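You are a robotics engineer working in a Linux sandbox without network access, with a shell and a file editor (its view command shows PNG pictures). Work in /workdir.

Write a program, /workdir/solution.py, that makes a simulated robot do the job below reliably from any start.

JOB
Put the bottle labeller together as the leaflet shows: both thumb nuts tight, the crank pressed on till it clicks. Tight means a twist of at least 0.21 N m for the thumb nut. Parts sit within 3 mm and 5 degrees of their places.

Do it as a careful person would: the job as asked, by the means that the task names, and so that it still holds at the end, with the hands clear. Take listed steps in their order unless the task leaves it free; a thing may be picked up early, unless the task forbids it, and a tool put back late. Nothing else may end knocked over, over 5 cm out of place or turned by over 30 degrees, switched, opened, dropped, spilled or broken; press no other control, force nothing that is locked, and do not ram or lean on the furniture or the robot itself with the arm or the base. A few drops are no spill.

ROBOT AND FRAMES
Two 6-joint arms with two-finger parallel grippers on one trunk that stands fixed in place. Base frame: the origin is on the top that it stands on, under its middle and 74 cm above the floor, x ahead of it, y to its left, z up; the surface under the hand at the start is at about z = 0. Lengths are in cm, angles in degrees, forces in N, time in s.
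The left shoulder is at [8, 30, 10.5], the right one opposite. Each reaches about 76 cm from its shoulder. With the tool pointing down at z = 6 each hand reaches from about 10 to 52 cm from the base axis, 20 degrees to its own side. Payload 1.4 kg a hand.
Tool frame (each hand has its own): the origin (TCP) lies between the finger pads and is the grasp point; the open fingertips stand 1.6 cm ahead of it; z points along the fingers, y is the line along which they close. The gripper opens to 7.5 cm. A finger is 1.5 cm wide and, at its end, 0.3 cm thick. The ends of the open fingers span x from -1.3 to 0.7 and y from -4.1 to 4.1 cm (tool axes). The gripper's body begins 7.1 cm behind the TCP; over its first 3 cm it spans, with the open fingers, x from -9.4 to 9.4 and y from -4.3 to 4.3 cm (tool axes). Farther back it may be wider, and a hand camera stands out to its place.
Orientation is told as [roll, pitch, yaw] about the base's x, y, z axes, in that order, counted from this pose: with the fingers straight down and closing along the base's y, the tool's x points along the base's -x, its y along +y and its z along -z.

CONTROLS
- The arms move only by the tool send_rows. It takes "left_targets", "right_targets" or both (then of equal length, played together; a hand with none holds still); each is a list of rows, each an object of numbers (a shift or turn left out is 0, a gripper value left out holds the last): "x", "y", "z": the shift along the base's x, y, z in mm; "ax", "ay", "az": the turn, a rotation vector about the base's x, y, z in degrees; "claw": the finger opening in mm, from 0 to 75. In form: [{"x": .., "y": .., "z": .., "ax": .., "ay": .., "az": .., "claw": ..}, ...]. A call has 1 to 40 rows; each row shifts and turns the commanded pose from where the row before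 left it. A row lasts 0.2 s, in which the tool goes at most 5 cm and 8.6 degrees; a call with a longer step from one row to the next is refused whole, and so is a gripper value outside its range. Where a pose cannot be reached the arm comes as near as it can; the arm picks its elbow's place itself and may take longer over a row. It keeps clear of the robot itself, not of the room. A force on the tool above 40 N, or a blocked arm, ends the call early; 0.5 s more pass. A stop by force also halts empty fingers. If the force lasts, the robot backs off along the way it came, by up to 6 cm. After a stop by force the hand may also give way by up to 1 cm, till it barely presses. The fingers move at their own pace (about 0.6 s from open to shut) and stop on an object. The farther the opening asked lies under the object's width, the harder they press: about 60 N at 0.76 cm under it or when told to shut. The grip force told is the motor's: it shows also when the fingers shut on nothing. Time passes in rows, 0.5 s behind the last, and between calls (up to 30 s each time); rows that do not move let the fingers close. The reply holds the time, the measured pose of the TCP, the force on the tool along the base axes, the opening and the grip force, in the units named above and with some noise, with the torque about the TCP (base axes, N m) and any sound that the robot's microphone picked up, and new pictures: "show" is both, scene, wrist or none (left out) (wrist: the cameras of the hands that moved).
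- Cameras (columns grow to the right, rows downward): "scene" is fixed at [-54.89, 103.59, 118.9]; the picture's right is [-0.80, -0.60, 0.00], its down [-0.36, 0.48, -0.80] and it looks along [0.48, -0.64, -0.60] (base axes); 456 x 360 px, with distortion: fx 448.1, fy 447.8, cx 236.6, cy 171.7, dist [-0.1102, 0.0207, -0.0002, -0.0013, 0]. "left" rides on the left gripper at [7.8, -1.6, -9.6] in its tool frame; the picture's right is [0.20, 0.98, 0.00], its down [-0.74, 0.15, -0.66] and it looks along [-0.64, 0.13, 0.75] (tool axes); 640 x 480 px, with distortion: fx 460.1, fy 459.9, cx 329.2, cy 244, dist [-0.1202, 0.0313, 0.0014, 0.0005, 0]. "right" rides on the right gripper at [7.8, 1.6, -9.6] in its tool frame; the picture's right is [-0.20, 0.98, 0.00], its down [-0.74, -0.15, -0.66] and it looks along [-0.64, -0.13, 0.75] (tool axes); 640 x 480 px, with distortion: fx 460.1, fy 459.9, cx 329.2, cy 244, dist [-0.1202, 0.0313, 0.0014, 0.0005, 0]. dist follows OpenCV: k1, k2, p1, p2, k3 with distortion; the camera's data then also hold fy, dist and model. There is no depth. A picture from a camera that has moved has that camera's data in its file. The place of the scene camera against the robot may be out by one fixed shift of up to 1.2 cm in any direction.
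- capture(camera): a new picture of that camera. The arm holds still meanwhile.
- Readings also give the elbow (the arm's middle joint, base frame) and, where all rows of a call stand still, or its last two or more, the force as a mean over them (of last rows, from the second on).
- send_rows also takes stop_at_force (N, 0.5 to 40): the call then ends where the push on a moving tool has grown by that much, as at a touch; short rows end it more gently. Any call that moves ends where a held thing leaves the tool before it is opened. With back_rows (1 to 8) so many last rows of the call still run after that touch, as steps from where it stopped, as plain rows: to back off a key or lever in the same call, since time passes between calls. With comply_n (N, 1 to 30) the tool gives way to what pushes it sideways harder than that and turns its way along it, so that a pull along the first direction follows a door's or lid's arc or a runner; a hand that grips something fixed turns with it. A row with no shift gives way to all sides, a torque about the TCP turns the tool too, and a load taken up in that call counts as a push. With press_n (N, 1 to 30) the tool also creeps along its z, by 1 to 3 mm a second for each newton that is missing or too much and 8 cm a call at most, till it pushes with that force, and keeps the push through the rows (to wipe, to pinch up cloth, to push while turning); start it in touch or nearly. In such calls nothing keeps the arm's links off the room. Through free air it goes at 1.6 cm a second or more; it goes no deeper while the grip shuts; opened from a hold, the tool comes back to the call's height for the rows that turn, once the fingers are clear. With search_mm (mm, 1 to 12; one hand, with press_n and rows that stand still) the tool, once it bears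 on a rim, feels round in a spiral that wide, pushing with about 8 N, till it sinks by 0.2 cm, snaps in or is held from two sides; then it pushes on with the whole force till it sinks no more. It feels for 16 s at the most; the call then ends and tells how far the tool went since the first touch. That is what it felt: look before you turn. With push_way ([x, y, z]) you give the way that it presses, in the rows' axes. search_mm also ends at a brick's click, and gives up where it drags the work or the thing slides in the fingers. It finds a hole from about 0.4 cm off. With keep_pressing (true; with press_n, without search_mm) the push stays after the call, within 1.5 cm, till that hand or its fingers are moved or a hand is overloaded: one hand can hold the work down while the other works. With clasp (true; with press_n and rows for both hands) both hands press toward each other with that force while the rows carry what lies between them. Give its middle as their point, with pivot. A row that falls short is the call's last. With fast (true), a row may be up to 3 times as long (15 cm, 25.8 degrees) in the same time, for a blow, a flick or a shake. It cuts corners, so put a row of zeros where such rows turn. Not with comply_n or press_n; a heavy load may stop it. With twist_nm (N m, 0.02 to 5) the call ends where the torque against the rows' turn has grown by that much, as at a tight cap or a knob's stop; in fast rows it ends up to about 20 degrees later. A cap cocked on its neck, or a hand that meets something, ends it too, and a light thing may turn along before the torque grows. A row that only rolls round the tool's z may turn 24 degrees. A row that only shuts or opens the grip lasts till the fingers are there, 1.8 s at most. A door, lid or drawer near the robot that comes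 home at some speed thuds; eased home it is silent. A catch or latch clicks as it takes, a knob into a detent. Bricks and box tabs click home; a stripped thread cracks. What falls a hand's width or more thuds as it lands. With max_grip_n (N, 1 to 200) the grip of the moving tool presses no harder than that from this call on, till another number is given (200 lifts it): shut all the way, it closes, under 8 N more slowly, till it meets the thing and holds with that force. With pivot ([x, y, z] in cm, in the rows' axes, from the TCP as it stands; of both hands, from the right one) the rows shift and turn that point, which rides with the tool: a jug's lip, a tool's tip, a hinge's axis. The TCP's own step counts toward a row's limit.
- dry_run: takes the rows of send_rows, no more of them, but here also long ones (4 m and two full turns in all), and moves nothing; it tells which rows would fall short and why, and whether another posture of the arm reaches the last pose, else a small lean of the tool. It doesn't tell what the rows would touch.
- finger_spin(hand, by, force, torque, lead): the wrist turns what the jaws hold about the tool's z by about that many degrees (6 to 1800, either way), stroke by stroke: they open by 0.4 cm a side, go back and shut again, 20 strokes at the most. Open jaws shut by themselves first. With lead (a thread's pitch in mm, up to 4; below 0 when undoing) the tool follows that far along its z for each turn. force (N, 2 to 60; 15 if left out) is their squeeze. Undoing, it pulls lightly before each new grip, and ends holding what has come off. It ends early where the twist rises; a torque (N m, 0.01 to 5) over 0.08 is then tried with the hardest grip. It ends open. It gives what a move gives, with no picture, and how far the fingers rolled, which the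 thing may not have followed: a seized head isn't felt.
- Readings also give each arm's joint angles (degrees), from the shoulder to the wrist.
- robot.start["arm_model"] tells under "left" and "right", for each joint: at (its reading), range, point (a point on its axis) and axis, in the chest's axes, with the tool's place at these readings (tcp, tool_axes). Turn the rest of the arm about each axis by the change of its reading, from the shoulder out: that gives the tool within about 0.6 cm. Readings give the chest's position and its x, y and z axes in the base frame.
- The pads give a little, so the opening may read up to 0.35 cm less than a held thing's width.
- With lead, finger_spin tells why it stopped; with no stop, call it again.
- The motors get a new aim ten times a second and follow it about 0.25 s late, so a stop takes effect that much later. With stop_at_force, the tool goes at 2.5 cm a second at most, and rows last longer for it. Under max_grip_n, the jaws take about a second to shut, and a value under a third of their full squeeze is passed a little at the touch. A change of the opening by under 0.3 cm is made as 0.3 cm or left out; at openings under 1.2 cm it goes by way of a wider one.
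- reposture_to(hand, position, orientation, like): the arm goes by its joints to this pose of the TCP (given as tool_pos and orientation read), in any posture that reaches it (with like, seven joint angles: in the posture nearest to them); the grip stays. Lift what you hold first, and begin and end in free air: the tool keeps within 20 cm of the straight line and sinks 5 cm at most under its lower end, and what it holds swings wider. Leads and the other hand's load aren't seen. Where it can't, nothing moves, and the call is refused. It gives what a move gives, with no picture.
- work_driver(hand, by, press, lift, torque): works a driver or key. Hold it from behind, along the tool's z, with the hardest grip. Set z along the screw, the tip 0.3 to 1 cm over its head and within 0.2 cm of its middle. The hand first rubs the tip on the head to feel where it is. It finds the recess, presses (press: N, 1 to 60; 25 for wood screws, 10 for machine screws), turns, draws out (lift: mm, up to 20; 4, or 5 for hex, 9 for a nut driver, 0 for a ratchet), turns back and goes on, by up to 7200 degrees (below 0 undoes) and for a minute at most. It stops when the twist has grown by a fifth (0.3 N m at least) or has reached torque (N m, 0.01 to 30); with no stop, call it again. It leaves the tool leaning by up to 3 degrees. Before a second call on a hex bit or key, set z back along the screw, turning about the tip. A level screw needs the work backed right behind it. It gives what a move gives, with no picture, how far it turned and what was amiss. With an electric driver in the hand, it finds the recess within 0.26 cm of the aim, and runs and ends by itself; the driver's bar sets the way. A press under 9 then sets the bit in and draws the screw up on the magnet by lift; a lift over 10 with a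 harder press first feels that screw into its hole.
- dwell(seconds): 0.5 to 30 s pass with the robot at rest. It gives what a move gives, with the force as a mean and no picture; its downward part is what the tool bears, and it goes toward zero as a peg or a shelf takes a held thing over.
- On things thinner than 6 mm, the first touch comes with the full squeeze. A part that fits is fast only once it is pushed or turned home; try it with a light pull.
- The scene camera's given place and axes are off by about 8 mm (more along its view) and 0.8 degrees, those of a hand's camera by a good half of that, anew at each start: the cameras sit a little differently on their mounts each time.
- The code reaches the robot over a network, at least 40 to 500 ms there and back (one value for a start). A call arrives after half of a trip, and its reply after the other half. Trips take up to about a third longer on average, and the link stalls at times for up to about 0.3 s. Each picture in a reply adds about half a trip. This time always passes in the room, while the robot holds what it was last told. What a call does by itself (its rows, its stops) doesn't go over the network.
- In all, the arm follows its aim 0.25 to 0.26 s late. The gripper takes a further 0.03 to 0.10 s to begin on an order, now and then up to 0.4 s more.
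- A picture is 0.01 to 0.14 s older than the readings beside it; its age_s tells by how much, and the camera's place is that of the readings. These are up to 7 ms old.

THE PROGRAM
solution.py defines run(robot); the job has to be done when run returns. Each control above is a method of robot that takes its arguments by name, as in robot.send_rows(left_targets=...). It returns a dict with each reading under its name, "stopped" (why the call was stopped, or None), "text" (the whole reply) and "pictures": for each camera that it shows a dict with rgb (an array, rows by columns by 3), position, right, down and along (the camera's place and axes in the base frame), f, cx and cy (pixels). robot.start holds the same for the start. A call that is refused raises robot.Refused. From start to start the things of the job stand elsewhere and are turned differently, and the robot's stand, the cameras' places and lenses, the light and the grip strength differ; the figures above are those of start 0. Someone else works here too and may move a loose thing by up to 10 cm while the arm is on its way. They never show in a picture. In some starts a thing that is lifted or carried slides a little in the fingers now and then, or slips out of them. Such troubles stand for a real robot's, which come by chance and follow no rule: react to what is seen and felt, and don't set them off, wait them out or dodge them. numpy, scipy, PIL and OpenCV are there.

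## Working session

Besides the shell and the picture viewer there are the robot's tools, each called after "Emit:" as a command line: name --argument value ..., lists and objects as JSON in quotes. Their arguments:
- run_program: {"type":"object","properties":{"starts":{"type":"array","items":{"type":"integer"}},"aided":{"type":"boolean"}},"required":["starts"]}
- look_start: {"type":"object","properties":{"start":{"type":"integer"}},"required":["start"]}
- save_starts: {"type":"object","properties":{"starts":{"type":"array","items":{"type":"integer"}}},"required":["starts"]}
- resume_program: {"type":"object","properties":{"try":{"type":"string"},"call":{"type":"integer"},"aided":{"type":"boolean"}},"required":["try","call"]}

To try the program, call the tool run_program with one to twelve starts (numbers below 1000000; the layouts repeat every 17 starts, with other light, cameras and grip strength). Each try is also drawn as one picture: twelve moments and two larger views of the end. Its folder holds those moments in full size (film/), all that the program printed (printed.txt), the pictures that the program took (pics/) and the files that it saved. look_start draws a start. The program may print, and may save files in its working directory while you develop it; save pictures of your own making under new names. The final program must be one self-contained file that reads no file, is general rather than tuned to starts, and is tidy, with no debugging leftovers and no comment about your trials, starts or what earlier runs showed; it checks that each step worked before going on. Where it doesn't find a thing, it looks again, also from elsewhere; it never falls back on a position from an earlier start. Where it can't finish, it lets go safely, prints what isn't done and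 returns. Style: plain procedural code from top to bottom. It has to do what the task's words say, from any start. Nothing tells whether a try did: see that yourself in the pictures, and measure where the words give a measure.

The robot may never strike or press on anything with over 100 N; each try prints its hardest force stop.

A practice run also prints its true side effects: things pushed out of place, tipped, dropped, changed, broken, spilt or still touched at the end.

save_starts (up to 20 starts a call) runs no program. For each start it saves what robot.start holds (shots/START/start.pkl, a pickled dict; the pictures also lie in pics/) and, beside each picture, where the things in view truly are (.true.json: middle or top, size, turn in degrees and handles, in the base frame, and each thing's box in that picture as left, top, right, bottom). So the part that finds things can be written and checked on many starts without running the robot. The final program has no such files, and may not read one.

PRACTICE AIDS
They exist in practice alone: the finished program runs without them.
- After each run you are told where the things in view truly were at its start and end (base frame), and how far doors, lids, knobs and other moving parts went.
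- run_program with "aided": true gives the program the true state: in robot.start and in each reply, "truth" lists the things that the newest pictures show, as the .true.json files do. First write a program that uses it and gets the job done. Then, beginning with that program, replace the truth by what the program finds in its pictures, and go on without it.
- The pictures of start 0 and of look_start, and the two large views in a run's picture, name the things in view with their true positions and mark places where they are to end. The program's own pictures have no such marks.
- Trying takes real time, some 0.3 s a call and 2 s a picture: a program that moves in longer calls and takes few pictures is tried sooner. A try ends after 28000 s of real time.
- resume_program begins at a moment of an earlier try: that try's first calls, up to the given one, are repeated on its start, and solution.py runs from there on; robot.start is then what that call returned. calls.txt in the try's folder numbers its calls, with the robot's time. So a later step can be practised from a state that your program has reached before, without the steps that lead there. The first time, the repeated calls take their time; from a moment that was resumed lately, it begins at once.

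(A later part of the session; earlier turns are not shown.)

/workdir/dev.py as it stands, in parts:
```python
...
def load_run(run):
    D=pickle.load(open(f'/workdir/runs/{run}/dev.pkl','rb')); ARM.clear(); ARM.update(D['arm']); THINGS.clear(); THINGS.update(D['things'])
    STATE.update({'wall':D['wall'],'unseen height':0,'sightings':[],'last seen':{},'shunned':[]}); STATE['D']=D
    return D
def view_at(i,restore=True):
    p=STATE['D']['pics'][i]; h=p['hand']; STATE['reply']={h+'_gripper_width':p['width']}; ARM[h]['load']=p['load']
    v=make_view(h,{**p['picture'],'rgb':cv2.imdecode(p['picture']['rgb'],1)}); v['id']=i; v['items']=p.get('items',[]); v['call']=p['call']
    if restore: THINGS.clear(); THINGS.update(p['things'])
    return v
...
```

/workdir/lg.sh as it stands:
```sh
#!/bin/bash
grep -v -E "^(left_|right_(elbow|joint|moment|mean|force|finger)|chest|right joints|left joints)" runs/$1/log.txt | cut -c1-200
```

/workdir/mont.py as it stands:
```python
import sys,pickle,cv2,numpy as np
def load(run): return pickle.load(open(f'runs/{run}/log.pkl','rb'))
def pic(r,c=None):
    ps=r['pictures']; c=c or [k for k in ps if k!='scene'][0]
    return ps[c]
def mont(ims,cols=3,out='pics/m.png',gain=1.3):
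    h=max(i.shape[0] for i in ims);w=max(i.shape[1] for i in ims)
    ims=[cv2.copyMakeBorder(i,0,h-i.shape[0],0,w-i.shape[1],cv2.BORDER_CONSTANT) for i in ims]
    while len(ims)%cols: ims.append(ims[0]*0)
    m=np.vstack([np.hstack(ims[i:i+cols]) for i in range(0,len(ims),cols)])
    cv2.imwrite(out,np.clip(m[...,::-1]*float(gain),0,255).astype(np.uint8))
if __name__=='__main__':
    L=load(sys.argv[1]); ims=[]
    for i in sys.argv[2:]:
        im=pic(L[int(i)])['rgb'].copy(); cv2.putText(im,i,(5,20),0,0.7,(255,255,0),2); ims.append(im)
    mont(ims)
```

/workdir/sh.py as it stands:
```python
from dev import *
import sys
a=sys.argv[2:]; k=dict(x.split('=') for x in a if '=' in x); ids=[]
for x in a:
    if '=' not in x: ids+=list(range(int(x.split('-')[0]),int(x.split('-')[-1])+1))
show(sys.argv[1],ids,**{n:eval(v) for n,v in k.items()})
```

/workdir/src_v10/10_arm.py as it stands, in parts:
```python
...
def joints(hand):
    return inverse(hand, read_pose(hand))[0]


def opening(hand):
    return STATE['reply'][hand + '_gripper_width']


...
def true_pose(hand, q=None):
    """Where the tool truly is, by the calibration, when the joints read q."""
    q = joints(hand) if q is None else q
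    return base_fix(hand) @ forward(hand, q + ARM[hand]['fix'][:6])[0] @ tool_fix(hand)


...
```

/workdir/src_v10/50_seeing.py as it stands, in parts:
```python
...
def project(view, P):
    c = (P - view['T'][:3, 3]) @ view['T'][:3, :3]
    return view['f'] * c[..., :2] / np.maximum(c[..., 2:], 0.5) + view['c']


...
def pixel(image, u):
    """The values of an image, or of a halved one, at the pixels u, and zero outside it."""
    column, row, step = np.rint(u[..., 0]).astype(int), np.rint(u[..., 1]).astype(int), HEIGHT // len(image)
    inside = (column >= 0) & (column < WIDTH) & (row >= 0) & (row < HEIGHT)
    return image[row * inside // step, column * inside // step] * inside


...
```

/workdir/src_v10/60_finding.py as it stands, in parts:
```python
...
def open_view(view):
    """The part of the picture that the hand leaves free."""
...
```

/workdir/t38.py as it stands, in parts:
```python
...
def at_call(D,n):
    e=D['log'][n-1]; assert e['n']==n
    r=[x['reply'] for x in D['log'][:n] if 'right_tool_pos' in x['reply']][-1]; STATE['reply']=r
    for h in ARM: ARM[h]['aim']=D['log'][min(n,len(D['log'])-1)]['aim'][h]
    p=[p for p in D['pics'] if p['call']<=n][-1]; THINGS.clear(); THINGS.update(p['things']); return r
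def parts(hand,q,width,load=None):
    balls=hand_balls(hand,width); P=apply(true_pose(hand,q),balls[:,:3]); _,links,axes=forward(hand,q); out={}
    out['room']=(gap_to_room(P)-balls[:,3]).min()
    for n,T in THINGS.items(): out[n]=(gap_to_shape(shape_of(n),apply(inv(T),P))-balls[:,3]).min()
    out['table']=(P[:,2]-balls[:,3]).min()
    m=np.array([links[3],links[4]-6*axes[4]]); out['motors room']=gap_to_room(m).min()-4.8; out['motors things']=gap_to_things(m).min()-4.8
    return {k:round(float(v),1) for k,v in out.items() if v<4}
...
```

Emit:
run_program --starts '[901,935,952,1003,1020,1037]' --aided true

```text
start 901: the program ran to its end; ended at 818 s after 468 calls; force stops 0; side effects: none; picture: runs/029_start901/film.png
truly, at the start (base frame, cm): reel plate middle [48.3, 25.6, 1.8], turned -165.0 degrees; reel cover middle [45.1, 11.8, 1.9], turned -1.0 degrees; guide roller middle [33.8, -33.8, 3.3], turned -133.0 degrees; guide roller middle [48.4, -41.1, 2.5], turned -111.0 degrees; press roller middle [23.8, -55.2, 3.3], turned -72.0 degrees; bridge bar middle [23.6, -43.7, 2.0], turned -87.0 degrees; peel plate middle [40.6, -53.9, 3.6], turned -87.0 degrees; winding spool middle [35.4, -42.9, 3.5], turned -169.0 degrees; thumb nut middle [20.8, 17.4, 0.8], turned 156.0 degrees; thumb nut middle [38.7, 28.3, 1.2], turned 111.0 degrees; crank middle [45.9, -57.9, 1.5], turned -98.0 degrees; parts board middle [32.7, -45.3, 1.1], turned -87.0 degrees; parts board middle [34.5, 14.9, 0.4], turned -92.0 degrees; labeller deck middle [34.5, -15.0, 4.8], turned -90.0 degrees; leaflet middle [60.9, -6.9, 13.3], turned -89.0 degrees
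truly, at the end (base frame, cm): reel plate middle [48.3, 25.6, 1.8], turned -165.0 degrees; label reel middle [24.9, 24.9, 3.1], turned -79.0 degrees; reel cover middle [45.1, 11.8, 1.9], turned -1.0 degrees; guide roller middle [29.4, -14.6, 4.1], turned -70.0 degrees; guide roller middle [29.5, -18.2, 4.1], turned -20.0 degrees; press roller middle [29.5, -25.4, 4.1], turned 64.0 degrees; bridge bar middle [29.5, -19.9, 7.2], turned 90.0 degrees; peel plate middle [36.5, -26.0, 4.5], turned 0.0 degrees; winding spool middle [38.0, -19.5, 4.3], turned -91.0 degrees; thumb nut middle [20.8, 17.4, 0.8], turned 156.0 degrees; thumb nut middle [38.7, 28.3, 1.2], turned 111.0 degrees; crank middle [45.9, -58.0, 1.5], turned -96.0 degrees; parts board middle [32.7, -45.3, 1.1], turned -87.0 degrees; labeller deck middle [34.5, -15.0, 4.8], turned -90.0 degrees; parts board middle [34.5, 14.9, 0.4], turned -92.0 degrees
the right hand finds no place to look from
the right hand was stopped
the right hand was stopped on its way
the right hand was stopped on its way
the right hand was stopped on its way
Not in place: crank, peel plate
real 723 s, cpu 125 s, 277 MB, 468 calls, 95 pics

start 935: the program ran to its end; ended at 997 s after 551 calls; force stops 0; side effects: none; picture: runs/029_start935/film.png
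truly, at the start (base frame, cm): reel plate middle [48.3, 25.6, 1.8], turned -165.0 degrees; label reel middle [24.9, 24.9, 3.1], turned -79.0 degrees; reel cover middle [45.1, 11.8, 1.9], turned -1.0 degrees; guide roller middle [33.8, -33.8, 3.3], turned -133.0 degrees; guide roller middle [48.4, -41.1, 2.5], turned -111.0 degrees; press roller middle [23.8, -55.2, 3.3], turned -72.0 degrees; bridge bar middle [23.6, -43.7, 2.0], turned -87.0 degrees; peel plate middle [40.6, -53.9, 3.6], turned -87.0 degrees; winding spool middle [35.4, -42.9, 3.5], turned -169.0 degrees; thumb nut middle [38.7, 28.3, 1.2], turned 111.0 degrees; crank middle [45.9, -57.9, 1.5], turned -98.0 degrees; parts board middle [32.7, -45.3, 1.1], turned -87.0 degrees; parts board middle [34.5, 14.9, 0.4], turned -92.0 degrees; labeller deck middle [34.5, -15.0, 4.8], turned -90.0 degrees; leaflet middle [60.9, -6.9, 13.3], turned -89.0 degrees
truly, at the end (base frame, cm): reel plate middle [48.3, 25.6, 1.8], turned -165.0 degrees; label reel middle [24.9, 24.9, 3.1], turned -79.0 degrees; reel cover middle [45.1, 11.8, 1.9], turned -1.0 degrees; press roller middle [29.5, -25.4, 4.1], turned -162.0 degrees; bridge bar middle [29.5, -19.9, 7.2], turned 89.0 degrees; peel plate middle [36.5, -26.0, 4.5], turned 0.0 degrees; winding spool middle [38.0, -19.5, 4.3], turned -90.0 degrees; thumb nut middle [20.8, 17.4, 0.8], turned 156.0 degrees; crank middle [39.8, -19.5, 9.3], turned -89.0 degrees; parts board middle [32.7, -45.3, 1.1], turned -87.0 degrees; labeller deck middle [34.5, -15.0, 4.8], turned -90.0 degrees; parts board middle [34.5, 14.9, 0.4], turned -92.0 degrees
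the peel plate slides down beside its place
The labeller is put together.
real 835 s, cpu 141 s, 286 MB, 551 calls, 112 pics

start 952: the program ran to its end; ended at 1014 s after 527 calls; force stops 0; side effects: none; picture: runs/029_start952/film.png
truly, at the start (base frame, cm): reel plate middle [48.3, 25.6, 1.8], turned -165.0 degrees; label reel middle [24.9, 24.9, 3.1], turned -79.0 degrees; reel cover middle [45.1, 11.8, 1.9], turned -1.0 degrees; guide roller middle [33.8, -33.8, 3.3], turned -133.0 degrees; guide roller middle [48.4, -41.1, 2.5], turned -111.0 degrees; press roller middle [23.8, -55.2, 3.3], turned -72.0 degrees; bridge bar middle [23.6, -43.7, 2.0], turned -87.0 degrees; peel plate middle [40.6, -53.9, 3.6], turned -87.0 degrees; winding spool middle [35.4, -42.9, 3.5], turned -169.0 degrees; thumb nut middle [20.8, 17.4, 0.8], turned 156.0 degrees; thumb nut middle [38.7, 28.3, 1.2], turned 111.0 degrees; crank middle [45.9, -57.9, 1.5], turned -98.0 degrees; parts board middle [32.7, -45.3, 1.1], turned -87.0 degrees; parts board middle [34.5, 14.9, 0.4], turned -92.0 degrees; labeller deck middle [34.5, -15.0, 4.8], turned -90.0 degrees; leaflet middle [60.9, -6.9, 13.3], turned -89.0 degrees
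truly, at the end (base frame, cm): reel plate middle [48.3, 25.6, 1.8], turned -165.0 degrees; label reel middle [24.9, 24.9, 3.1], turned -79.0 degrees; reel cover middle [45.1, 11.8, 1.9], turned -1.0 degrees; guide roller middle [29.5, -14.6, 4.1], turned -88.0 degrees; press roller middle [29.5, -25.4, 4.1], turned 80.0 degrees; bridge bar middle [29.5, -20.1, 7.2], turned 90.0 degrees; peel plate middle [36.6, -26.0, 4.5], turned 0.0 degrees; winding spool middle [38.0, -19.4, 4.3], turned -90.0 degrees; crank middle [39.8, -19.5, 9.3], turned -90.0 degrees; parts board middle [32.7, -45.3, 1.1], turned -87.0 degrees; labeller deck middle [34.5, -15.0, 4.8], turned -90.0 degrees; parts board middle [34.5, 14.9, 0.4], turned -92.0 degrees
The labeller is put together.
real 890 s, cpu 183 s, 286 MB, 527 calls, 110 pics

start 1003: the program ran to its end; ended at 994 s after 498 calls; force stops 0; side effects: none; picture: runs/029_start1003/film.png
truly, at the start (base frame, cm): reel plate middle [48.3, 25.6, 1.8], turned -165.0 degrees; label reel middle [24.9, 24.9, 3.1], turned -79.0 degrees; reel cover middle [45.1, 11.8, 1.9], turned -1.0 degrees; guide roller middle [33.8, -33.8, 3.3], turned -133.0 degrees; guide roller middle [48.4, -41.1, 2.5], turned -111.0 degrees; press roller middle [23.8, -55.2, 3.3], turned -72.0 degrees; bridge bar middle [23.6, -43.7, 2.0], turned -87.0 degrees; peel plate middle [40.6, -53.9, 3.6], turned -87.0 degrees; winding spool middle [35.4, -42.9, 3.5], turned -169.0 degrees; thumb nut middle [20.8, 17.4, 0.8], turned 156.0 degrees; thumb nut middle [38.7, 28.3, 1.2], turned 111.0 degrees; crank middle [45.9, -57.9, 1.5], turned -98.0 degrees; parts board middle [32.7, -45.3, 1.1], turned -87.0 degrees; parts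 board middle [34.5, 14.9, 0.4], turned -92.0 degrees; labeller deck middle [34.5, -15.0, 4.8], turned -90.0 degrees; leaflet middle [60.9, -6.9, 13.3], turned -89.0 degrees
truly, at the end (base frame, cm): reel plate middle [48.3, 25.6, 1.8], turned -165.0 degrees; label reel middle [24.9, 24.9, 3.1], turned -79.0 degrees; reel cover middle [45.1, 11.8, 1.9], turned -1.0 degrees; guide roller middle [29.5, -14.5, 4.1], turned -88.0 degrees; guide roller middle [29.5, -18.2, 4.1], turned -21.0 degrees; press roller middle [29.5, -25.4, 4.1], turned 48.0 degrees; bridge bar middle [29.4, -19.9, 7.2], turned 90.0 degrees; peel plate middle [36.5, -26.0, 4.5], turned 0.0 degrees; winding spool middle [38.0, -19.4, 4.3], turned -90.0 degrees; crank middle [39.8, -19.5, 9.3], turned -90.0 degrees; parts board middle [32.7, -45.3, 1.1], turned -87.0 degrees; labeller deck middle [34.5, -15.0, 4.8], turned -90.0 degrees; parts board middle [34.5, 14.9, 0.4], turned -92.0 degrees
The labeller is put together.
real 735 s, cpu 106 s, 285 MB, 498 calls, 108 pics

start 1020: the program ran to its end; ended at 864 s after 491 calls; force stops 0; side effects: none; picture: runs/029_start1020/film.png
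truly, at the start (base frame, cm): reel plate middle [48.3, 25.6, 1.8], turned -165.0 degrees; label reel middle [24.9, 24.9, 3.1], turned -79.0 degrees; reel cover middle [45.1, 11.8, 1.9], turned -1.0 degrees; guide roller middle [33.8, -33.8, 3.3], turned -133.0 degrees; guide roller middle [48.4, -41.1, 2.5], turned -111.0 degrees; press roller middle [23.8, -55.2, 3.3], turned -72.0 degrees; bridge bar middle [23.6, -43.7, 2.0], turned -87.0 degrees; peel plate middle [40.6, -53.9, 3.6], turned -87.0 degrees; winding spool middle [35.4, -42.9, 3.5], turned -169.0 degrees; thumb nut middle [20.8, 17.4, 0.8], turned 156.0 degrees; thumb nut middle [38.7, 28.3, 1.2], turned 111.0 degrees; crank middle [45.9, -57.9, 1.5], turned -98.0 degrees; parts board middle [32.7, -45.3, 1.1], turned -87.0 degrees; parts board middle [34.5, 14.9, 0.4], turned -92.0 degrees; labeller deck middle [34.5, -15.0, 4.8], turned -90.0 degrees; leaflet middle [60.9, -6.9, 13.3], turned -89.0 degrees
truly, at the end (base frame, cm): reel plate middle [48.3, 25.6, 1.8], turned -165.0 degrees; label reel middle [24.9, 24.9, 3.1], turned -79.0 degrees; reel cover middle [45.1, 11.8, 1.9], turned -1.0 degrees; guide roller middle [29.4, -14.6, 4.1], turned -88.0 degrees; guide roller middle [29.5, -18.2, 4.1], turned -21.0 degrees; press roller middle [29.5, -25.4, 4.1], turned 78.0 degrees; bridge bar middle [29.5, -20.1, 7.2], turned 90.0 degrees; peel plate middle [36.5, -26.0, 4.5], turned 0.0 degrees; winding spool middle [38.0, -19.5, 4.3], turned -90.0 degrees; thumb nut middle [38.7, 28.3, 1.2], turned 111.0 degrees; crank middle [39.8, -19.5, 9.3], turned -90.0 degrees; parts board middle [32.7, -45.3, 1.1], turned -87.0 degrees; labeller deck middle [34.5, -15.0, 4.8], turned -90.0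 degrees; parts board middle [34.5, 14.9, 0.4], turned -92.0 degrees
The labeller is put together.
real 760 s, cpu 129 s, 286 MB, 491 calls, 105 pics

start 1037: the program ran to its end; ended at 1038 s after 546 calls; force stops 0; side effects: none; picture: runs/029_start1037/film.png
truly, at the start (base frame, cm): reel plate middle [48.3, 25.6, 1.8], turned -165.0 degrees; label reel middle [24.9, 24.9, 3.1], turned -79.0 degrees; reel cover middle [45.1, 11.8, 1.9], turned -1.0 degrees; guide roller middle [33.8, -33.8, 3.3], turned -133.0 degrees; guide roller middle [48.4, -41.1, 2.5], turned -111.0 degrees; press roller middle [23.8, -55.2, 3.3], turned -72.0 degrees; bridge bar middle [23.6, -43.7, 2.0], turned -87.0 degrees; peel plate middle [40.6, -53.9, 3.6], turned -87.0 degrees; winding spool middle [35.4, -42.9, 3.5], turned -169.0 degrees; thumb nut middle [20.8, 17.4, 0.8], turned 156.0 degrees; thumb nut middle [38.7, 28.3, 1.2], turned 111.0 degrees; crank middle [45.9, -57.9, 1.5], turned -98.0 degrees; parts board middle [32.7, -45.3, 1.1], turned -87.0 degrees; parts board middle [34.5, 14.9, 0.4], turned -92.0 degrees; labeller deck middle [34.5, -15.0, 4.8], turned -90.0 degrees; leaflet middle [60.9, -6.9, 13.3], turned -89.0 degrees
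truly, at the end (base frame, cm): reel plate middle [48.3, 25.6, 1.8], turned -165.0 degrees; label reel middle [24.9, 24.9, 3.1], turned -79.0 degrees; guide roller middle [29.5, -14.6, 4.1], turned -72.0 degrees; guide roller middle [29.6, -18.2, 4.1], turned -14.0 degrees; press roller middle [29.6, -25.4, 4.1], turned 78.0 degrees; bridge bar middle [29.5, -20.0, 7.2], turned 89.0 degrees; peel plate middle [36.5, -25.9, 4.5], turned 0.0 degrees; winding spool middle [38.1, -19.4, 4.3], turned -91.0 degrees; thumb nut middle [20.8, 17.4, 0.8], turned 156.0 degrees; thumb nut middle [38.7, 28.3, 1.2], turned 111.0 degrees; crank middle [46.3, -59.7, -0.2], turned -52.0 degrees; parts board middle [33.1, -45.4, 1.1], turned -87.0 degrees; labeller deck middle [34.5, -15.0, 4.8], turned -90.0 degrees; parts board middle [34.5, 14.9, 0.4], turned -92.0 degrees
the left hand finds no place to look from
the left hand finds no place to look from
the left hand finds no place to look from
the left hand finds no place to look from
the left hand finds no place to look from
Not in place: crank, peel plate
real 969 s, cpu 296 s, 277 MB, 546 calls, 125 pics
```

```bash
cd /workdir; ./lg.sh 029_start901 | awk '$1>=385' | cut -c1-210 | tail -50; echo; ./lg.sh 029_start1037 | grep -E "crank|trouble|heard" | cut -c1-200 | tail -40
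```

```text
 413    713 lower  height=-0.17 sag=0.76 miss=[-3.8 0.4 1.7 -0.4 0.9 1.2] force=[-0.40 1.30 3.10]
 423    730 follow deck share=0.65 count=781 moved=[1.0 0.9 0.2 -0.0 0.0 0.2]
 423    730 follow right board share=0.66 count=222 moved=[-1.3 -0.7 -0.4 -0.0 0.0 -0.4]
 423    730 pinned winding spool free=0.74 score=0.74 off=[0.08 -0.09 0.00]
 423    730 locate winding spool score=0.74 moved=[-3.4 -1.5 0.2 -0.1 0.9 -0.9] pic87
 423    730 bore winding spool clear=[22.31 22.41 24.46 24.74 23.40 23.59 26.40 25.06 25.31 26.21 28.45 28.11 29.67 32.84 36.68 37.28 36.30 33.12 31.49 29.27 28.36 28.07 26.89 24.86 25.87 25.91 24.27 
 423    730 check winding spool beside=0.03 over=-0.06 lean=0.17
 423    730 mount crank real=682.54
 423    730 trouble  text=the right hand finds no place to look from | None
 427    736 mount crank real=684.90
 435    751 follow right board share=0.94 count=168 moved=[-1.4 -1.6 0.2 -0.0 0.0 -0.3]
 435    751 locate crank score=0.52 moved=[-13.8 -0.9 -4.6 -7.3 10.7 -21.8] pic90
 435    751 check crank beside=47.07 over=-9.04 lean=101.05
 435    751 plan crank hand=right final=False pinch=True costs=[10.62 10.62 3.80] tilts=[43.29 43.29] at=[30.99 -64.53 -0.50]
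 438 ! {'stopped': 'stopped in row 8 (right hand): the arm was blocked (hand on something outside); the commanded pose is now the measured one', 'stops so far': 1, 'stopped in row 8 (right hand)': 'th
 438    767 trouble  text=the right hand was stopped | stopped in row 8 (right hand): the arm was blocked (hand on something outside); the commanded pose is now the measured one
 439 ! {'stops so far': 1}
 440 ! {'stops so far': 1}
 441 ! {'stops so far': 1}
 442 ! {'stops so far': 1}
 442    772 mount crank real=703.81
 443 ! {'stops so far': 1}
 444 ! {'stops so far': 1}
 445 ! {'stops so far': 1}
 447 ! {'the right forearm leant on something, up to 24 N': '', 'stops so far': 1}
 449 ! {'the right forearm leant on something, up to 38 N': '', 'hardest press of base, trunk or arm so far': '38 N', 'stops so far': 1}
 450 ! {'stopped': 'stopped in row 2 (right hand): the arm was blocked (forearm on something outside); the commanded pose is now the measured one', 'the right forearm leant on something, up to 42 N': 
 450    791 trouble  text=the right hand was stopped on its way | stopped in row 2 (right hand): the arm was blocked (forearm on something outside); the commanded pose is now the measured one
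 451 ! {'hardest press of base, trunk or arm so far': '42 N', 'stops so far': 2}
 452 ! {'hardest press of base, trunk or arm so far': '42 N', 'stops so far': 2}
 453 ! {'hardest press of base, trunk or arm so far': '42 N', 'stops so far': 2}
 454 ! {'hardest press of base, trunk or arm so far': '42 N', 'stops so far': 2}
 454    796 mount crank real=714.39
 455 ! {'hardest press of base, trunk or arm so far': '42 N', 'stops so far': 2}
 456 ! {'stopped': 'stopped in row 7 (right hand): the arm was blocked (forearm on something outside); the commanded pose is now the measured one', 'the right forearm leant on something, up to 44 N': 
 456    800 trouble  text=the right hand was stopped on its way | stopped in row 7 (right hand): the arm was blocked (forearm on something outside); the commanded pose is now the measured one
 457 ! {'the right forearm leant on something, up to 8 N': '', 'hardest press of base, trunk or arm so far': '44 N', 'stops so far': 3}
 458 ! {'the right forearm leant on something, up to 5 N': '', 'hardest press of base, trunk or arm so far': '44 N', 'stops so far': 3}
 459 ! {'hardest press of base, trunk or arm so far': '44 N', 'stops so far': 3}
 460 ! {'hardest press of base, trunk or arm so far': '44 N', 'stops so far': 3}
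 460    805 mount crank real=717.97
 461 ! {'hardest press of base, trunk or arm so far': '44 N', 'stops so far': 3}
 462 ! {'stopped': 'stopped in row 7 (right hand): the arm was blocked (forearm on something outside); the commanded pose is now the measured one', 'the right forearm leant on something, up to 34 N': 
 462    808 trouble  text=the right hand was stopped on its way | stopped in row 7 (right hand): the arm was blocked (forearm on something outside); the commanded pose is now the measured one
 463 ! {'hardest press of base, trunk or arm so far': '44 N', 'stops so far': 4}
 464 ! {'hardest press of base, trunk or arm so far': '44 N', 'stops so far': 4}
 465 ! {'hardest press of base, trunk or arm so far': '44 N', 'stops so far': 4}
 466 ! {'hardest press of base, trunk or arm so far': '44 N', 'stops so far': 4}
 467 ! {'hardest press of base, trunk or arm so far': '44 N', 'stops so far': 4}
 468 ! {'hardest press of base, trunk or arm so far': '44 N', 'stops so far': 4}

  57    130 found crank score=0.61 at=[46.39 -58.15 1.27]
 455    767 mount crank real=679.93
 462    789 nearby crank was=0.17 score=0.42 at=[48.06 -58.94 0.57]
 462    789 locate crank score=0.17 moved=[2.2 -2.4 1.1 0.5 -1.8 -1.8] pic93
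 477    828 search crank score=0.45 at=[47.96 -59.07 2.34]
 500    895 search crank score=0.48 at=[48.64 -59.14 0.48]
 523    972 search crank score=0.48 at=[7.68 26.07 0.30]
 523    972 trouble  text=the left hand finds no place to look from | None
 527   1007 mount crank real=958.59
 528   1008 trouble  text=the left hand finds no place to look from | None
 532   1013 mount crank real=960.54
 533   1014 trouble  text=the left hand finds no place to look from | None
 536   1018 mount crank real=962.26
 537   1020 trouble  text=the left hand finds no place to look from | None
 540   1023 mount crank real=964.07
 541   1025 trouble  text=the left hand finds no place to look from | None
```

```bash
cd /workdir; cat src/40_moves.py
```

```text
# ---------------------------------------------------------------- moving

class Trouble(Exception):
    """A step did not go as planned; the scene has to be looked at again."""


def call(control, **arguments):
    try:
        STATE['reply'] = getattr(STATE['robot'], control)(**arguments)
    except STATE['robot'].Refused as refusal:
        raise Trouble('a move was refused: %s' % refusal)
    heard = str(STATE['reply'].get('heard'))
    snap, pop = max(heard.rfind('snap'), heard.rfind('click')), heard.rfind('pop')
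    if snap != pop:
        STATE['clicked'] = snap > pop
    return STATE['reply']


def send(hand, path, claw=None, **options):
    """Plays a path of joint aims as rows. Returns whether it ran to its end."""
    path = np.vstack([ARM[hand]['aim'], path])
    T = forward(hand, path)[0]
    steps = np.c_[10 * np.diff(T[:, :3, 3], axis=0),
                  np.degrees(turn_of(T[1:, :3, :3] @ np.swapaxes(T[:-1, :3, :3], 1, 2)))]
    rows = [dict(zip(('x', 'y', 'z', 'ax', 'ay', 'az'), step.tolist())) for step in steps]
    if claw is not None:
        rows[0]['claw'] = float(np.clip(10 * claw, 0, 75))
    for first in range(0, len(rows), 40):
        reply = call('send_rows', **{hand + '_targets': rows[first:first + 40]}, **options)
        if reply['stopped'] or any('out of reach' in key for key in reply):
            ARM[hand]['aim'] = joints(hand)
            return False
    ARM[hand]['aim'] = path[-1]
    return True


def set_claw(hand, width, **options):
    send(hand, [ARM[hand]['aim']] * 2, claw=width, **options)


def paced(hand, knots):
    """A path through these postures, in rows that start and end gently."""
    dense = np.vstack([np.linspace(a, b, 12)[1:] for a, b in zip(knots[:-1], knots[1:])])
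    dense = np.vstack([knots[0], dense])
    T = forward(hand, dense)[0]
    swing = norm(turn_of(T[1:, :3, :3] @ np.swapaxes(T[:-1, :3, :3], 1, 2)), axis=1)
    effort = np.maximum(norm(np.diff(T[:, :3, 3], axis=0), axis=1) / 2.0, swing / 0.085)
    effort = np.r_[0, np.cumsum(np.maximum(effort, np.abs(np.diff(dense, axis=0)).max(1) / 0.085) + 1e-6)]
    s = np.linspace(0, 1, int(1.1 * effort[-1]) + 3)[1:]
    s = (s * s * (3 - 2 * s) + s) / 2 * effort[-1]
    return np.stack([np.interp(s, effort, column) for column in dense.T], 1)


def load_points(hand):
    load = ARM[hand]['load']
    if load:
        rim = corners(shape_of(load['name']))
        return apply(load['pose'], np.vstack([rim, rim[::3] * (0.5, 0.5, 1), rim[:2] * (0, 0, 1)]))


def postures_near(hand, q, count=24):
    """Postures round about q, most of them higher: the tool shifted as it is, or the arm lifted and drawn in."""
    shifts = unit(UP + RANDOM.normal(0, 0.7, (count, 3))) * RANDOM.uniform(3, 12, (count, 1))
    shifted, margin = solve(hand, frame(t=shifts) @ true_pose(hand, q))
    drawn = q + RANDOM.uniform(0, 20, (count, 1)) * LIFT + RANDOM.uniform(0, 30, (count, 1)) * PULL
    near = np.vstack([shifted[margin > -99], drawn + RANDOM.normal(0, 0.1, (count, 6))])
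    return RANDOM.permutation(np.clip(near, np.radians(JOINT_LOW + 2), np.radians(JOINT_HIGH - 2)))


def route(hand, goal, width):
    """A path to the goal posture that keeps clear of everything known, or None."""
    start, load = ARM[hand]['aim'], load_points(hand)
    ends = np.array([start, goal])
    end_gaps, end_places = clearance(hand, ends, width, load=load), forward(hand, ends)[0][:, :3, 3]

    def is_free(*knots):
        path = paced(hand, knots)
        away = norm(forward(hand, path)[0][:, None, :3, 3] - end_places, axis=2)
        needed = np.minimum(wanted, (end_gaps + 0.15 * away).min(1) - 0.2)
        return (clearance(hand, path, width, load=load) >= needed).all()

    for wanted in (1.8, 1.2, 0.6):
        for a, b in sorted(product((0, 6, 13, 24), repeat=2), key=sum):
            if is_free(start, start + a * LIFT, goal + b * LIFT, goal):
                return paced(hand, [start, start + a * LIFT, goal + b * LIFT, goal])
        exits = [[q for q in postures_near(hand, end) if is_free(end, q)][:10] for end in ends]
        pairs = sorted(product(*exits), key=lambda pair: norm(np.diff([start, *pair, goal], axis=0), axis=1).sum())
        for detour in (False, True):
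            for a, b in pairs:
                knots = [a, postures_near(hand, (a + b) / 2, 1)[0], b] if detour else [a, b]
                if is_free(*knots):
                    return paced(hand, [start, *knots, goal])


def travel(hand, goal, width=None):
    """Goes to a posture. The fingers close to the width before it, or open to it afterwards."""
    if width and width < opening(hand) - 0.3:
        set_claw(hand, width)
    path = route(hand, goal, opening(hand))
    if path is None:
        raise Trouble('no free way for the %s hand' % hand)
    if not send(hand, path):
        raise Trouble('the %s hand was stopped on its way' % hand)
    if width and width > opening(hand) + 0.3:
        set_claw(hand, width)


def aimed(hand):
    return true_pose(hand, ARM[hand]['aim'])


def slide(hand, T, pace=1.0, **options):
    """Moves the aim in a straight line to the true pose T."""
    here = aimed(hand)
    way = change(here, T, here[:3, 3])
    count = int(max(norm(way[:3]) / pace, norm(way[3:]) / 0.05)) + 1
    q, margin = solve(hand, np.array([nudged(here, way * (i + 1) / count, here[:3, 3]) for i in range(count)]))
    if margin.min() < -1.5:
        raise Trouble('the %s hand cannot reach that far' % hand)
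    if not send(hand, q, **options):
        raise Trouble('the %s hand was stopped' % hand)


def miss(hand, T, point):
    """The shift and turn that would take the tool to T, as they show at a point that rides with the tool."""
    here = true_pose(hand)
    return change(here, T, apply(here, point))


def correct(hand, x, point, pace=0.5):
    slide(hand, nudged(aimed(hand), x, apply(aimed(hand), point)), pace)


def push(hand, depth):
    correct(hand, np.r_[0, 0, -depth, 0, 0, 0], np.zeros(3), 0.3)


def home_in(hand, T, way, heights, point=np.zeros(3)):
    """Goes to each of the heights over T, along the way, making up for what the soft joints fall short."""
    for height in heights:
        x = miss(hand, shift(*height * way) @ T, point)
        along = x[:3] @ way * way
        correct(hand, np.r_[along + 0.8 * (x[:3] - along), 0.6 * x[3:]], point)


def rise(hand, way=UP, least=2.0):
    """Backs off along the way till the hand and its load are clear of things, as far as the arm reaches."""
    here, heights = aimed(hand), np.arange(0.5, 14, 0.5)
    q, margin = solve(hand, frame(t=heights[:, None] * way) @ here)
    count = np.argmin(np.r_[margin > 0, False])
    if count:
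        heights, gaps = heights[:count], clearance(hand, q[:count], opening(hand), load=load_points(hand))
        last = np.argmax(np.minimum(gaps, 1.5) - 9 * (heights < least) + 0.001 * np.minimum(heights, least))
        slide(hand, shift(*heights[last] * way) @ here, 0.6)


def park(hand):
    if np.abs(ARM[hand]['aim'] - PARKED[hand]).max() > 0.05:
        travel(hand, PARKED[hand])


def make_room(hand):
    park('left' if hand == 'right' else 'right')
```

```bash
cd /workdir; ./lg.sh 029_start901 | grep -E "crank|found" | head -20| cut -c1-160; ./lg.sh 029_start1037 | grep -E " (plan|found|trouble|follow right|closed|approach)|heard|leant" | cut -c1-190 | head -50; python sh.py 029_start1037 93-95 cols=3 crop=300 s=1.3
```

```text
  57    130 found reel plate score=0.73 at=[48.18 25.79 1.86]
  57    130 found label reel score=0.77 at=[24.70 25.00 3.17]
  57    130 found reel cover score=0.75 at=[45.01 11.85 1.85]
  57    130 found thumb nut 1 score=0.66 at=[20.67 17.32 0.89]
  57    130 found press roller score=0.75 at=[23.96 -55.59 3.18]
  57    130 found bridge bar score=0.72 at=[23.80 -44.08 1.83]
  57    130 found thumb nut 2 score=0.69 at=[38.46 28.47 1.23]
  57    130 found peel plate score=0.70 at=[40.98 -54.13 3.44]
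  57    130 found winding spool score=0.74 at=[35.65 -43.00 3.43]
  57    130 found crank score=0.44 at=[31.63 -63.36 1.11]
  57    130 found guide roller 1 score=0.68 at=[33.87 -33.87 3.48]
  57    130 found guide roller 2 score=0.65 at=[48.66 -41.08 2.54]
  64    174 nearby crank was=0.47 score=0.50 at=[30.06 -73.05 0.43]
  64    174 locate crank score=0.47 moved=[7.4 -10.8 -11.5 -9.8 -16.1 22.9] pic27
 423    730 mount crank real=682.54
 427    736 mount crank real=684.90
 435    751 locate crank score=0.52 moved=[-13.8 -0.9 -4.6 -7.3 10.7 -21.8] pic90
 435    751 check crank beside=47.07 over=-9.04 lean=101.05
 435    751 plan crank hand=right final=False pinch=True costs=[10.62 10.62 3.80] tilts=[43.29 43.29] at=[30.99 -64.53 -0.50]
 442    772 mount crank real=703.81
  57    130 found reel plate score=0.62 at=[48.24 25.75 1.70]
  57    130 found label reel score=0.75 at=[24.67 24.97 3.15]
  57    130 found reel cover score=0.72 at=[45.00 11.81 1.84]
  57    130 found thumb nut 1 score=0.62 at=[20.68 17.28 0.88]
  57    130 found press roller score=0.71 at=[24.05 -55.63 3.18]
  57    130 found bridge bar score=0.65 at=[23.91 -44.04 1.86]
  57    130 found thumb nut 2 score=0.67 at=[38.42 28.42 1.16]
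  57    130 found peel plate score=0.66 at=[41.06 -54.15 3.53]
  57    130 found winding spool score=0.71 at=[35.71 -42.97 3.41]
  57    130 found crank score=0.61 at=[46.39 -58.15 1.27]
  57    130 found guide roller 1 score=0.62 at=[33.91 -33.85 3.51]
  57    130 found guide roller 2 score=0.58 at=[48.67 -41.02 2.70]
  64    182 follow right board share=0.79 count=240 moved=[-0.7 -0.6 0.8 -0.0 0.0 -0.0]
  64    182 plan guide roller 1 hand=right final=True pinch=False costs=[0.19 0.44 0.31] tilts=[15.00 15.00] at=[33.92 -33.92 3.49]
  69    194 approach guide roller 1 score=0.81 moved=[0.2 -0.3 0.4 -0.0 -0.3 -0.0] pic30
  76    201 closed guide roller 1 width=2.10 off=[-0.00 -0.00 -0.07] force=46.80
 111    251 follow right board share=0.71 count=151 moved=[-0.8 1.4 0.3 -0.0 -0.0 -0.1]
 117    266 follow right board share=0.61 count=298 moved=[0.9 -0.2 1.8 -0.0 -0.0 0.1]
 117    266 plan guide roller 2 hand=right final=True pinch=False costs=[0.25 0.52 0.31] tilts=[15.00 15.00] at=[48.59 -41.02 2.89]
 122    272 approach guide roller 2 score=0.68 moved=[0.2 0.3 -0.1 -0.1 -0.1 -0.0] pic39
 129    280 closed guide roller 2 width=2.10 off=[-0.09 0.00 -0.13] force=46.90
 173    346 follow right board share=0.78 count=231 moved=[0.4 -0.4 0.0 -0.0 -0.0 -0.1]
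 173    346 plan press roller hand=right final=True pinch=False costs=[0.17 0.27 0.63] tilts=[30.00 30.00] at=[24.11 -55.59 3.34]
 178    353 approach press roller score=0.83 moved=[0.1 -0.1 0.6 0.1 0.1 -0.0] pic48
 185    361 closed press roller width=3.03 off=[-0.01 0.00 -0.07] force=47.00
 222    414 follow right board share=0.67 count=269 moved=[-0.8 0.1 0.6 0.0 0.0 0.1]
 229    434 follow right board share=0.70 count=283 moved=[-0.3 0.3 -0.1 -0.0 -0.0 -0.3]
 229    434 plan bridge bar hand=right final=True pinch=False costs=[0.41 0.47 0.00] tilts=[0.26 0.26] at=[23.91 -44.01 2.06]
 234    443 approach bridge bar score=0.67 moved=[-0.7 0.3 -0.3 -0.2 0.1 -0.2] pic57
 241    450 closed bridge bar width=2.52 off=[0.01 -0.00 -0.05] force=59.90
 278    513 follow right board share=0.75 count=184 moved=[0.1 -1.4 0.5 -0.0 -0.0 -0.0]
 278    513 plan peel plate hand=right final=True pinch=False costs=[0.24 0.26 0.50] tilts=[24.00 24.00] at=[41.03 -54.12 3.64]
 283    524 approach peel plate score=0.27 moved=[1.7 -0.8 1.4 -0.0 0.0 -0.2] pic66
 290    532 closed peel plate width=0.42 off=[0.11 -0.00 -0.16] force=60.10
 316    569 follow right board share=0.68 count=242 moved=[3.4 -0.9 1.2 -0.0 -0.0 0.1]
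 316    569 plan peel plate hand=right final=True pinch=False costs=[0.38 0.22 0.25] tilts=[12.76 12.00] at=[36.66 -26.28 4.59]
 321    580 approach peel plate score=0.71 moved=[-0.1 1.4 -0.3 -0.5 0.1 -0.2] pic72
 328    588 closed peel plate width=0.45 off=[-0.14 0.00 -0.24] force=59.80
 357    628 follow right board share=0.66 count=270 moved=[3.7 0.0 0.7 0.0 -0.0 -0.0]
 357    628 plan peel plate hand=right final=True pinch=False costs=[0.43 0.22 0.25] tilts=[13.35 12.00] at=[36.72 -26.28 4.55]
 362    638 approach peel plate score=0.71 moved=[0.1 -0.1 0.1 -0.3 0.0 -0.5] pic78
 369    645 closed peel plate width=0.42 off=[0.08 -0.00 -0.03] force=59.60
 398    683 follow right board share=0.66 count=207 moved=[2.3 -0.4 1.4 0.0 -0.0 0.0]
 404    699 follow right board share=0.74 count=287 moved=[1.8 -1.0 1.4 -0.0 0.0 -0.1]
 404    699 plan winding spool hand=right final=True pinch=False costs=[0.22 0.35 0.31] tilts=[15.00 15.00] at=[36.08 -42.89 3.62]
 409    708 approach winding spool score=0.68 moved=[-0.0 -0.5 -0.2 -0.3 -0.1 -0.0] pic87
 416    715 closed winding spool width=5.07 off=[-0.13 0.00 -0.25] force=60.20
 455    767 follow right board share=0.69 count=213 moved=[4.9 -2.2 -0.3 -0.0 -0.0 0.1]
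 462    789 follow right board share=0.69 count=217 moved=[-0.6 0.3 1.3 -0.0 -0.0 -0.1]
 523    972 trouble  text=the left hand finds no place to look from | None
```

View /workdir/runs/029_start1037/film.png

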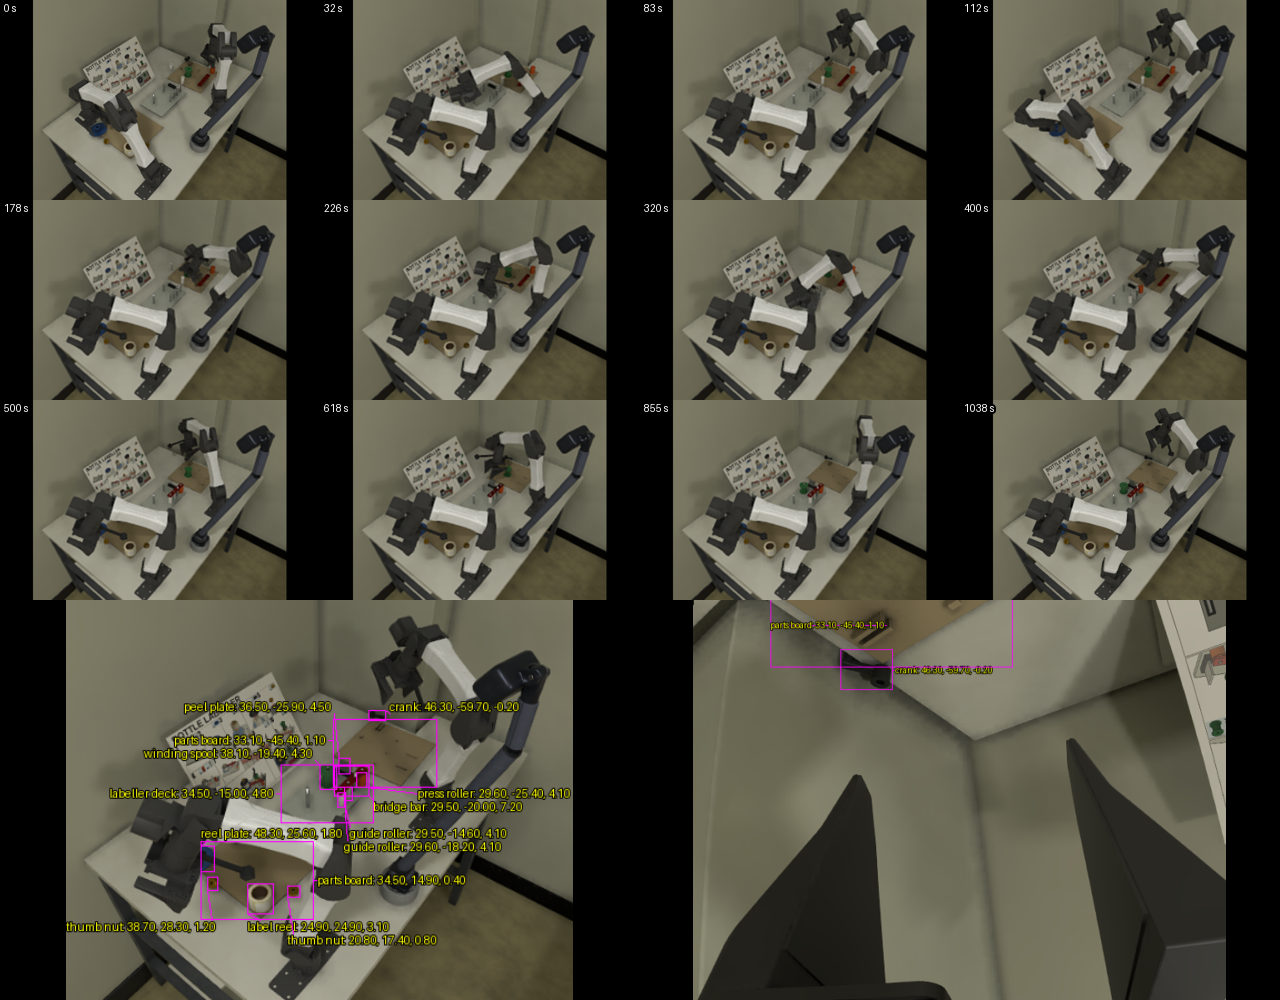

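```bash
cd /workdir; cat > t86.py <<'E'
from dev import *
import sys
run=sys.argv[1]; D=load_run(run); at=np.array([46,-58.5,1.]); ims=[]
for i in range(int(sys.argv[2]),int(sys.argv[3])):
    if D['pics'][i]['hand']!='right': continue
    v=view_at(i); u=project(v,at)
    if pixel(open_view(v),u) and (at-v['T'][:3,3])@v['T'][:3,2]>5:
        im=cv2.getRectSubPix(np.clip(v['rgb']*1.8,0,255).astype(np.uint8),(240,240),(float(u[0]),float(u[1]))); cv2.putText(im,'%d c%d'%(i,v['call']),(5,20),0,.6,(255,255,0),2); ims.append(im)
mont(ims[:20],5,gain=1); print(len(ims))
E
python t86.py 029_start1037 27 103; ./lg.sh 029_start1037 | awk '$1>=278 && $1<=296' | cut -c1-200
```

```text
20
 278    513 follow right board share=0.75 count=184 moved=[0.1 -1.4 0.5 -0.0 -0.0 -0.0]
 278    513 locate peel plate score=0.61 moved=[-0.3 0.3 1.1 0.6 1.0 0.6] pic63
 278    513 check peel plate beside=28.44 over=-0.80 lean=0.00
 278    513 plan peel plate hand=right final=True pinch=False costs=[0.24 0.26 0.50] tilts=[24.00 24.00] at=[41.03 -54.12 3.64]
 279 ! {'stopped': 'stopped in row 1 (right hand): the held thing left the tool; the commanded pose is now the measured one', 'stopped in row 1 (right hand)': 'the held thing left the tool; the comman
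 283    524 approach peel plate score=0.27 moved=[1.7 -0.8 1.4 -0.0 0.0 -0.2] pic66
 290    532 closed peel plate width=0.42 off=[0.11 -0.00 -0.16] force=60.10
 295    540 load peel plate share=0.74 moved=[0.3 -0.1 -0.1 0.0 0.4 0.1] pic67
 295    540 room peel plate margin=43.22 gap=2.15
 295    540 deck deck share=0.56 count=225 moved=[0.6 -0.4 1.0 -0.0 0.0 0.1] pic67
```

View /workdir/pics/m.png

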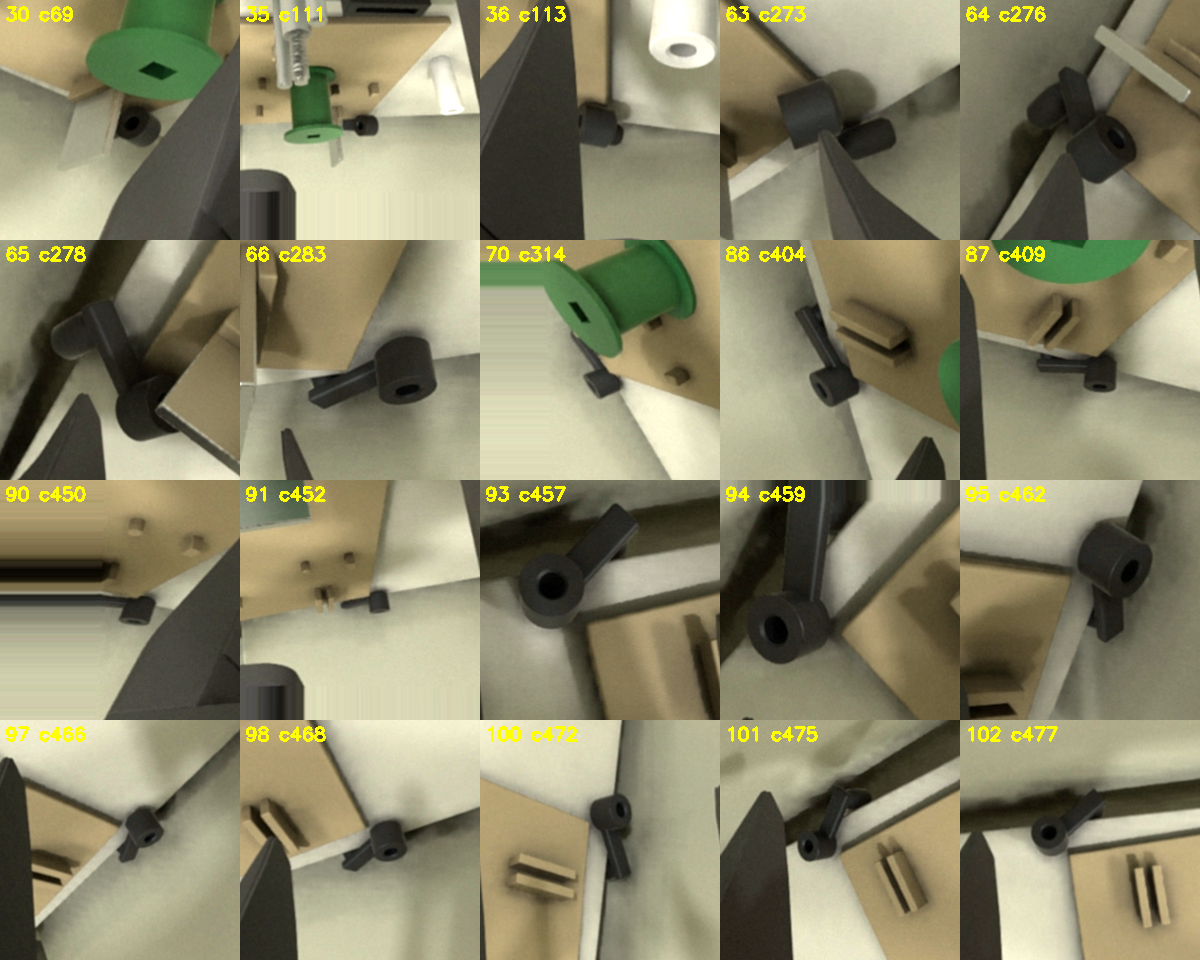

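```bash
cd /workdir; cat > t87.py <<'E'
from t38 import *
D=load_run(sys.argv[1])
for n in range(int(sys.argv[2]),int(sys.argv[3])+1):
    e=D['log'][n-1]; r=at_call(D,n); q=joints('right')
    print(n,e['control'],'tcp',true_pose('right')[:3,3].round(1),'z',true_pose('right')[:3,2].round(2),'w',r['right_gripper_width'],r['right_finger_force'],'F',r['right_force'],parts('right',q,opening('right')),r.get('heard'),(r['stopped'] or '')[:60])
E
python t87.py 029_start1037 272 284; sed -n 276,284p runs/029_start1037/calls.txt | cut -c1-250; python sh.py 029_start1037 64-66 cols=3 s=0.62
```

```text
272 send_rows tcp [ 43.8 -50.7   9.2] z [-0.11 -0.17 -0.98] w 7.5 0.0 F [0.6, -0.2, 1.4] {'room': 2.6, 'peel plate': 3.3} None 
273 capture tcp [ 43.8 -50.7   9.2] z [-0.11 -0.17 -0.98] w 7.5 0.0 F [0.6, -0.2, 1.4] {'room': 2.6, 'peel plate': 3.3} None 
274 send_rows tcp [ 42.5 -49.8   8.6] z [-0.27 -0.63 -0.73] w 7.5 0.2 F [-1.1, 0.1, -0.7] {'peel plate': 4.0, 'winding spool': 2.8} None 
275 send_rows tcp [ 42.4 -49.8   7.7] z [-0.29 -0.63 -0.72] w 7.5 0.1 F [-1.7, -1.5, 0.6] {'right board': 3.7, 'holders': 3.4, 'peel plate': 3.5, 'winding spool': 2.3} None 
276 capture tcp [ 42.4 -49.8   7.7] z [-0.29 -0.63 -0.72] w 7.5 0.1 F [-1.7, -1.5, 0.6] {'right board': 3.7, 'holders': 3.4, 'peel plate': 3.5, 'winding spool': 2.3} None 
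277 send_rows tcp [ 40.4 -54.7   6.5] z [ 0.18 -0.29 -0.94] w 7.5 0.1 F [-0.8, 0.1, 0.6] {'right board': 2.8, 'holders': 2.5, 'peel plate': 2.0, 'winding spool': 2.5, 'crank': 3.6, 'table': 3.6} None 
278 capture tcp [ 40.4 -54.7   6.5] z [ 0.18 -0.29 -0.94] w 7.5 0.1 F [-0.8, 0.1, 0.6] {'right board': 2.8, 'holders': 2.5, 'peel plate': 2.0, 'winding spool': 2.5, 'crank': 3.6, 'table': 3.6} None 
279 send_rows tcp [ 40.8 -55.1   6.7] z [ 0.19 -0.31 -0.93] w 1.53 11.3 F [-2.1, 0.6, -0.3] {'room': 3.7, 'holders': 3.0, 'peel plate': -0.5, 'crank': 3.8} None stopped in row 1 (right hand): the held thing left the tool;
280 send_rows tcp [ 41.  -53.6   9.9] z [ 0.03 -0.4  -0.91] w 2.28 0.0 F [-0.8, 0.8, 0.1] {'room': 3.1, 'peel plate': 2.1} None 
281 send_rows tcp [ 41.1 -53.8   9.4] z [ 0.03 -0.41 -0.91] w 2.28 0.0 F [1.0, -0.4, 0.2] {'room': 2.9, 'peel plate': 1.7} None 
282 send_rows tcp [ 41.  -53.8   8.9] z [ 0.03 -0.41 -0.91] w 2.28 0.0 F [0.6, 0.1, 1.0] {'room': 2.9, 'peel plate': 1.2} None 
283 capture tcp [ 41.  -53.8   8.9] z [ 0.03 -0.41 -0.91] w 2.28 0.0 F [0.6, 0.1, 1.0] {'room': 2.9, 'peel plate': 1.2} None 
284 send_rows tcp [ 41.1 -53.8   8.4] z [ 0.03 -0.4  -0.91] w 2.28 0.0 F [-1.5, 1.2, 0.3] {'room': 2.9, 'peel plate': 0.8} None 
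276 510.0 s capture
277 513.2 s send_rows
278 513.3 s capture
279 514.9 s send_rows
280 522.0 s send_rows
281 523.0 s send_rows
282 523.9 s send_rows
283 524.0 s capture
284 524.9 s send_rows
```

View /workdir/pics/m.png

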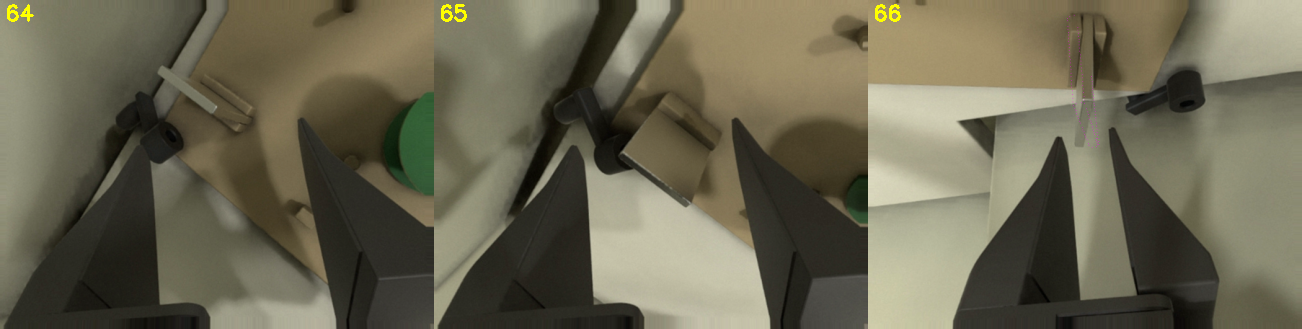

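```bash
cd /workdir; python sh.py 029_start901 27 28 90 91 cols=2 s=0.8; cp pics/m.png pics/m1.png; python t86.py 029_start901 0 27
```

```text
6
```

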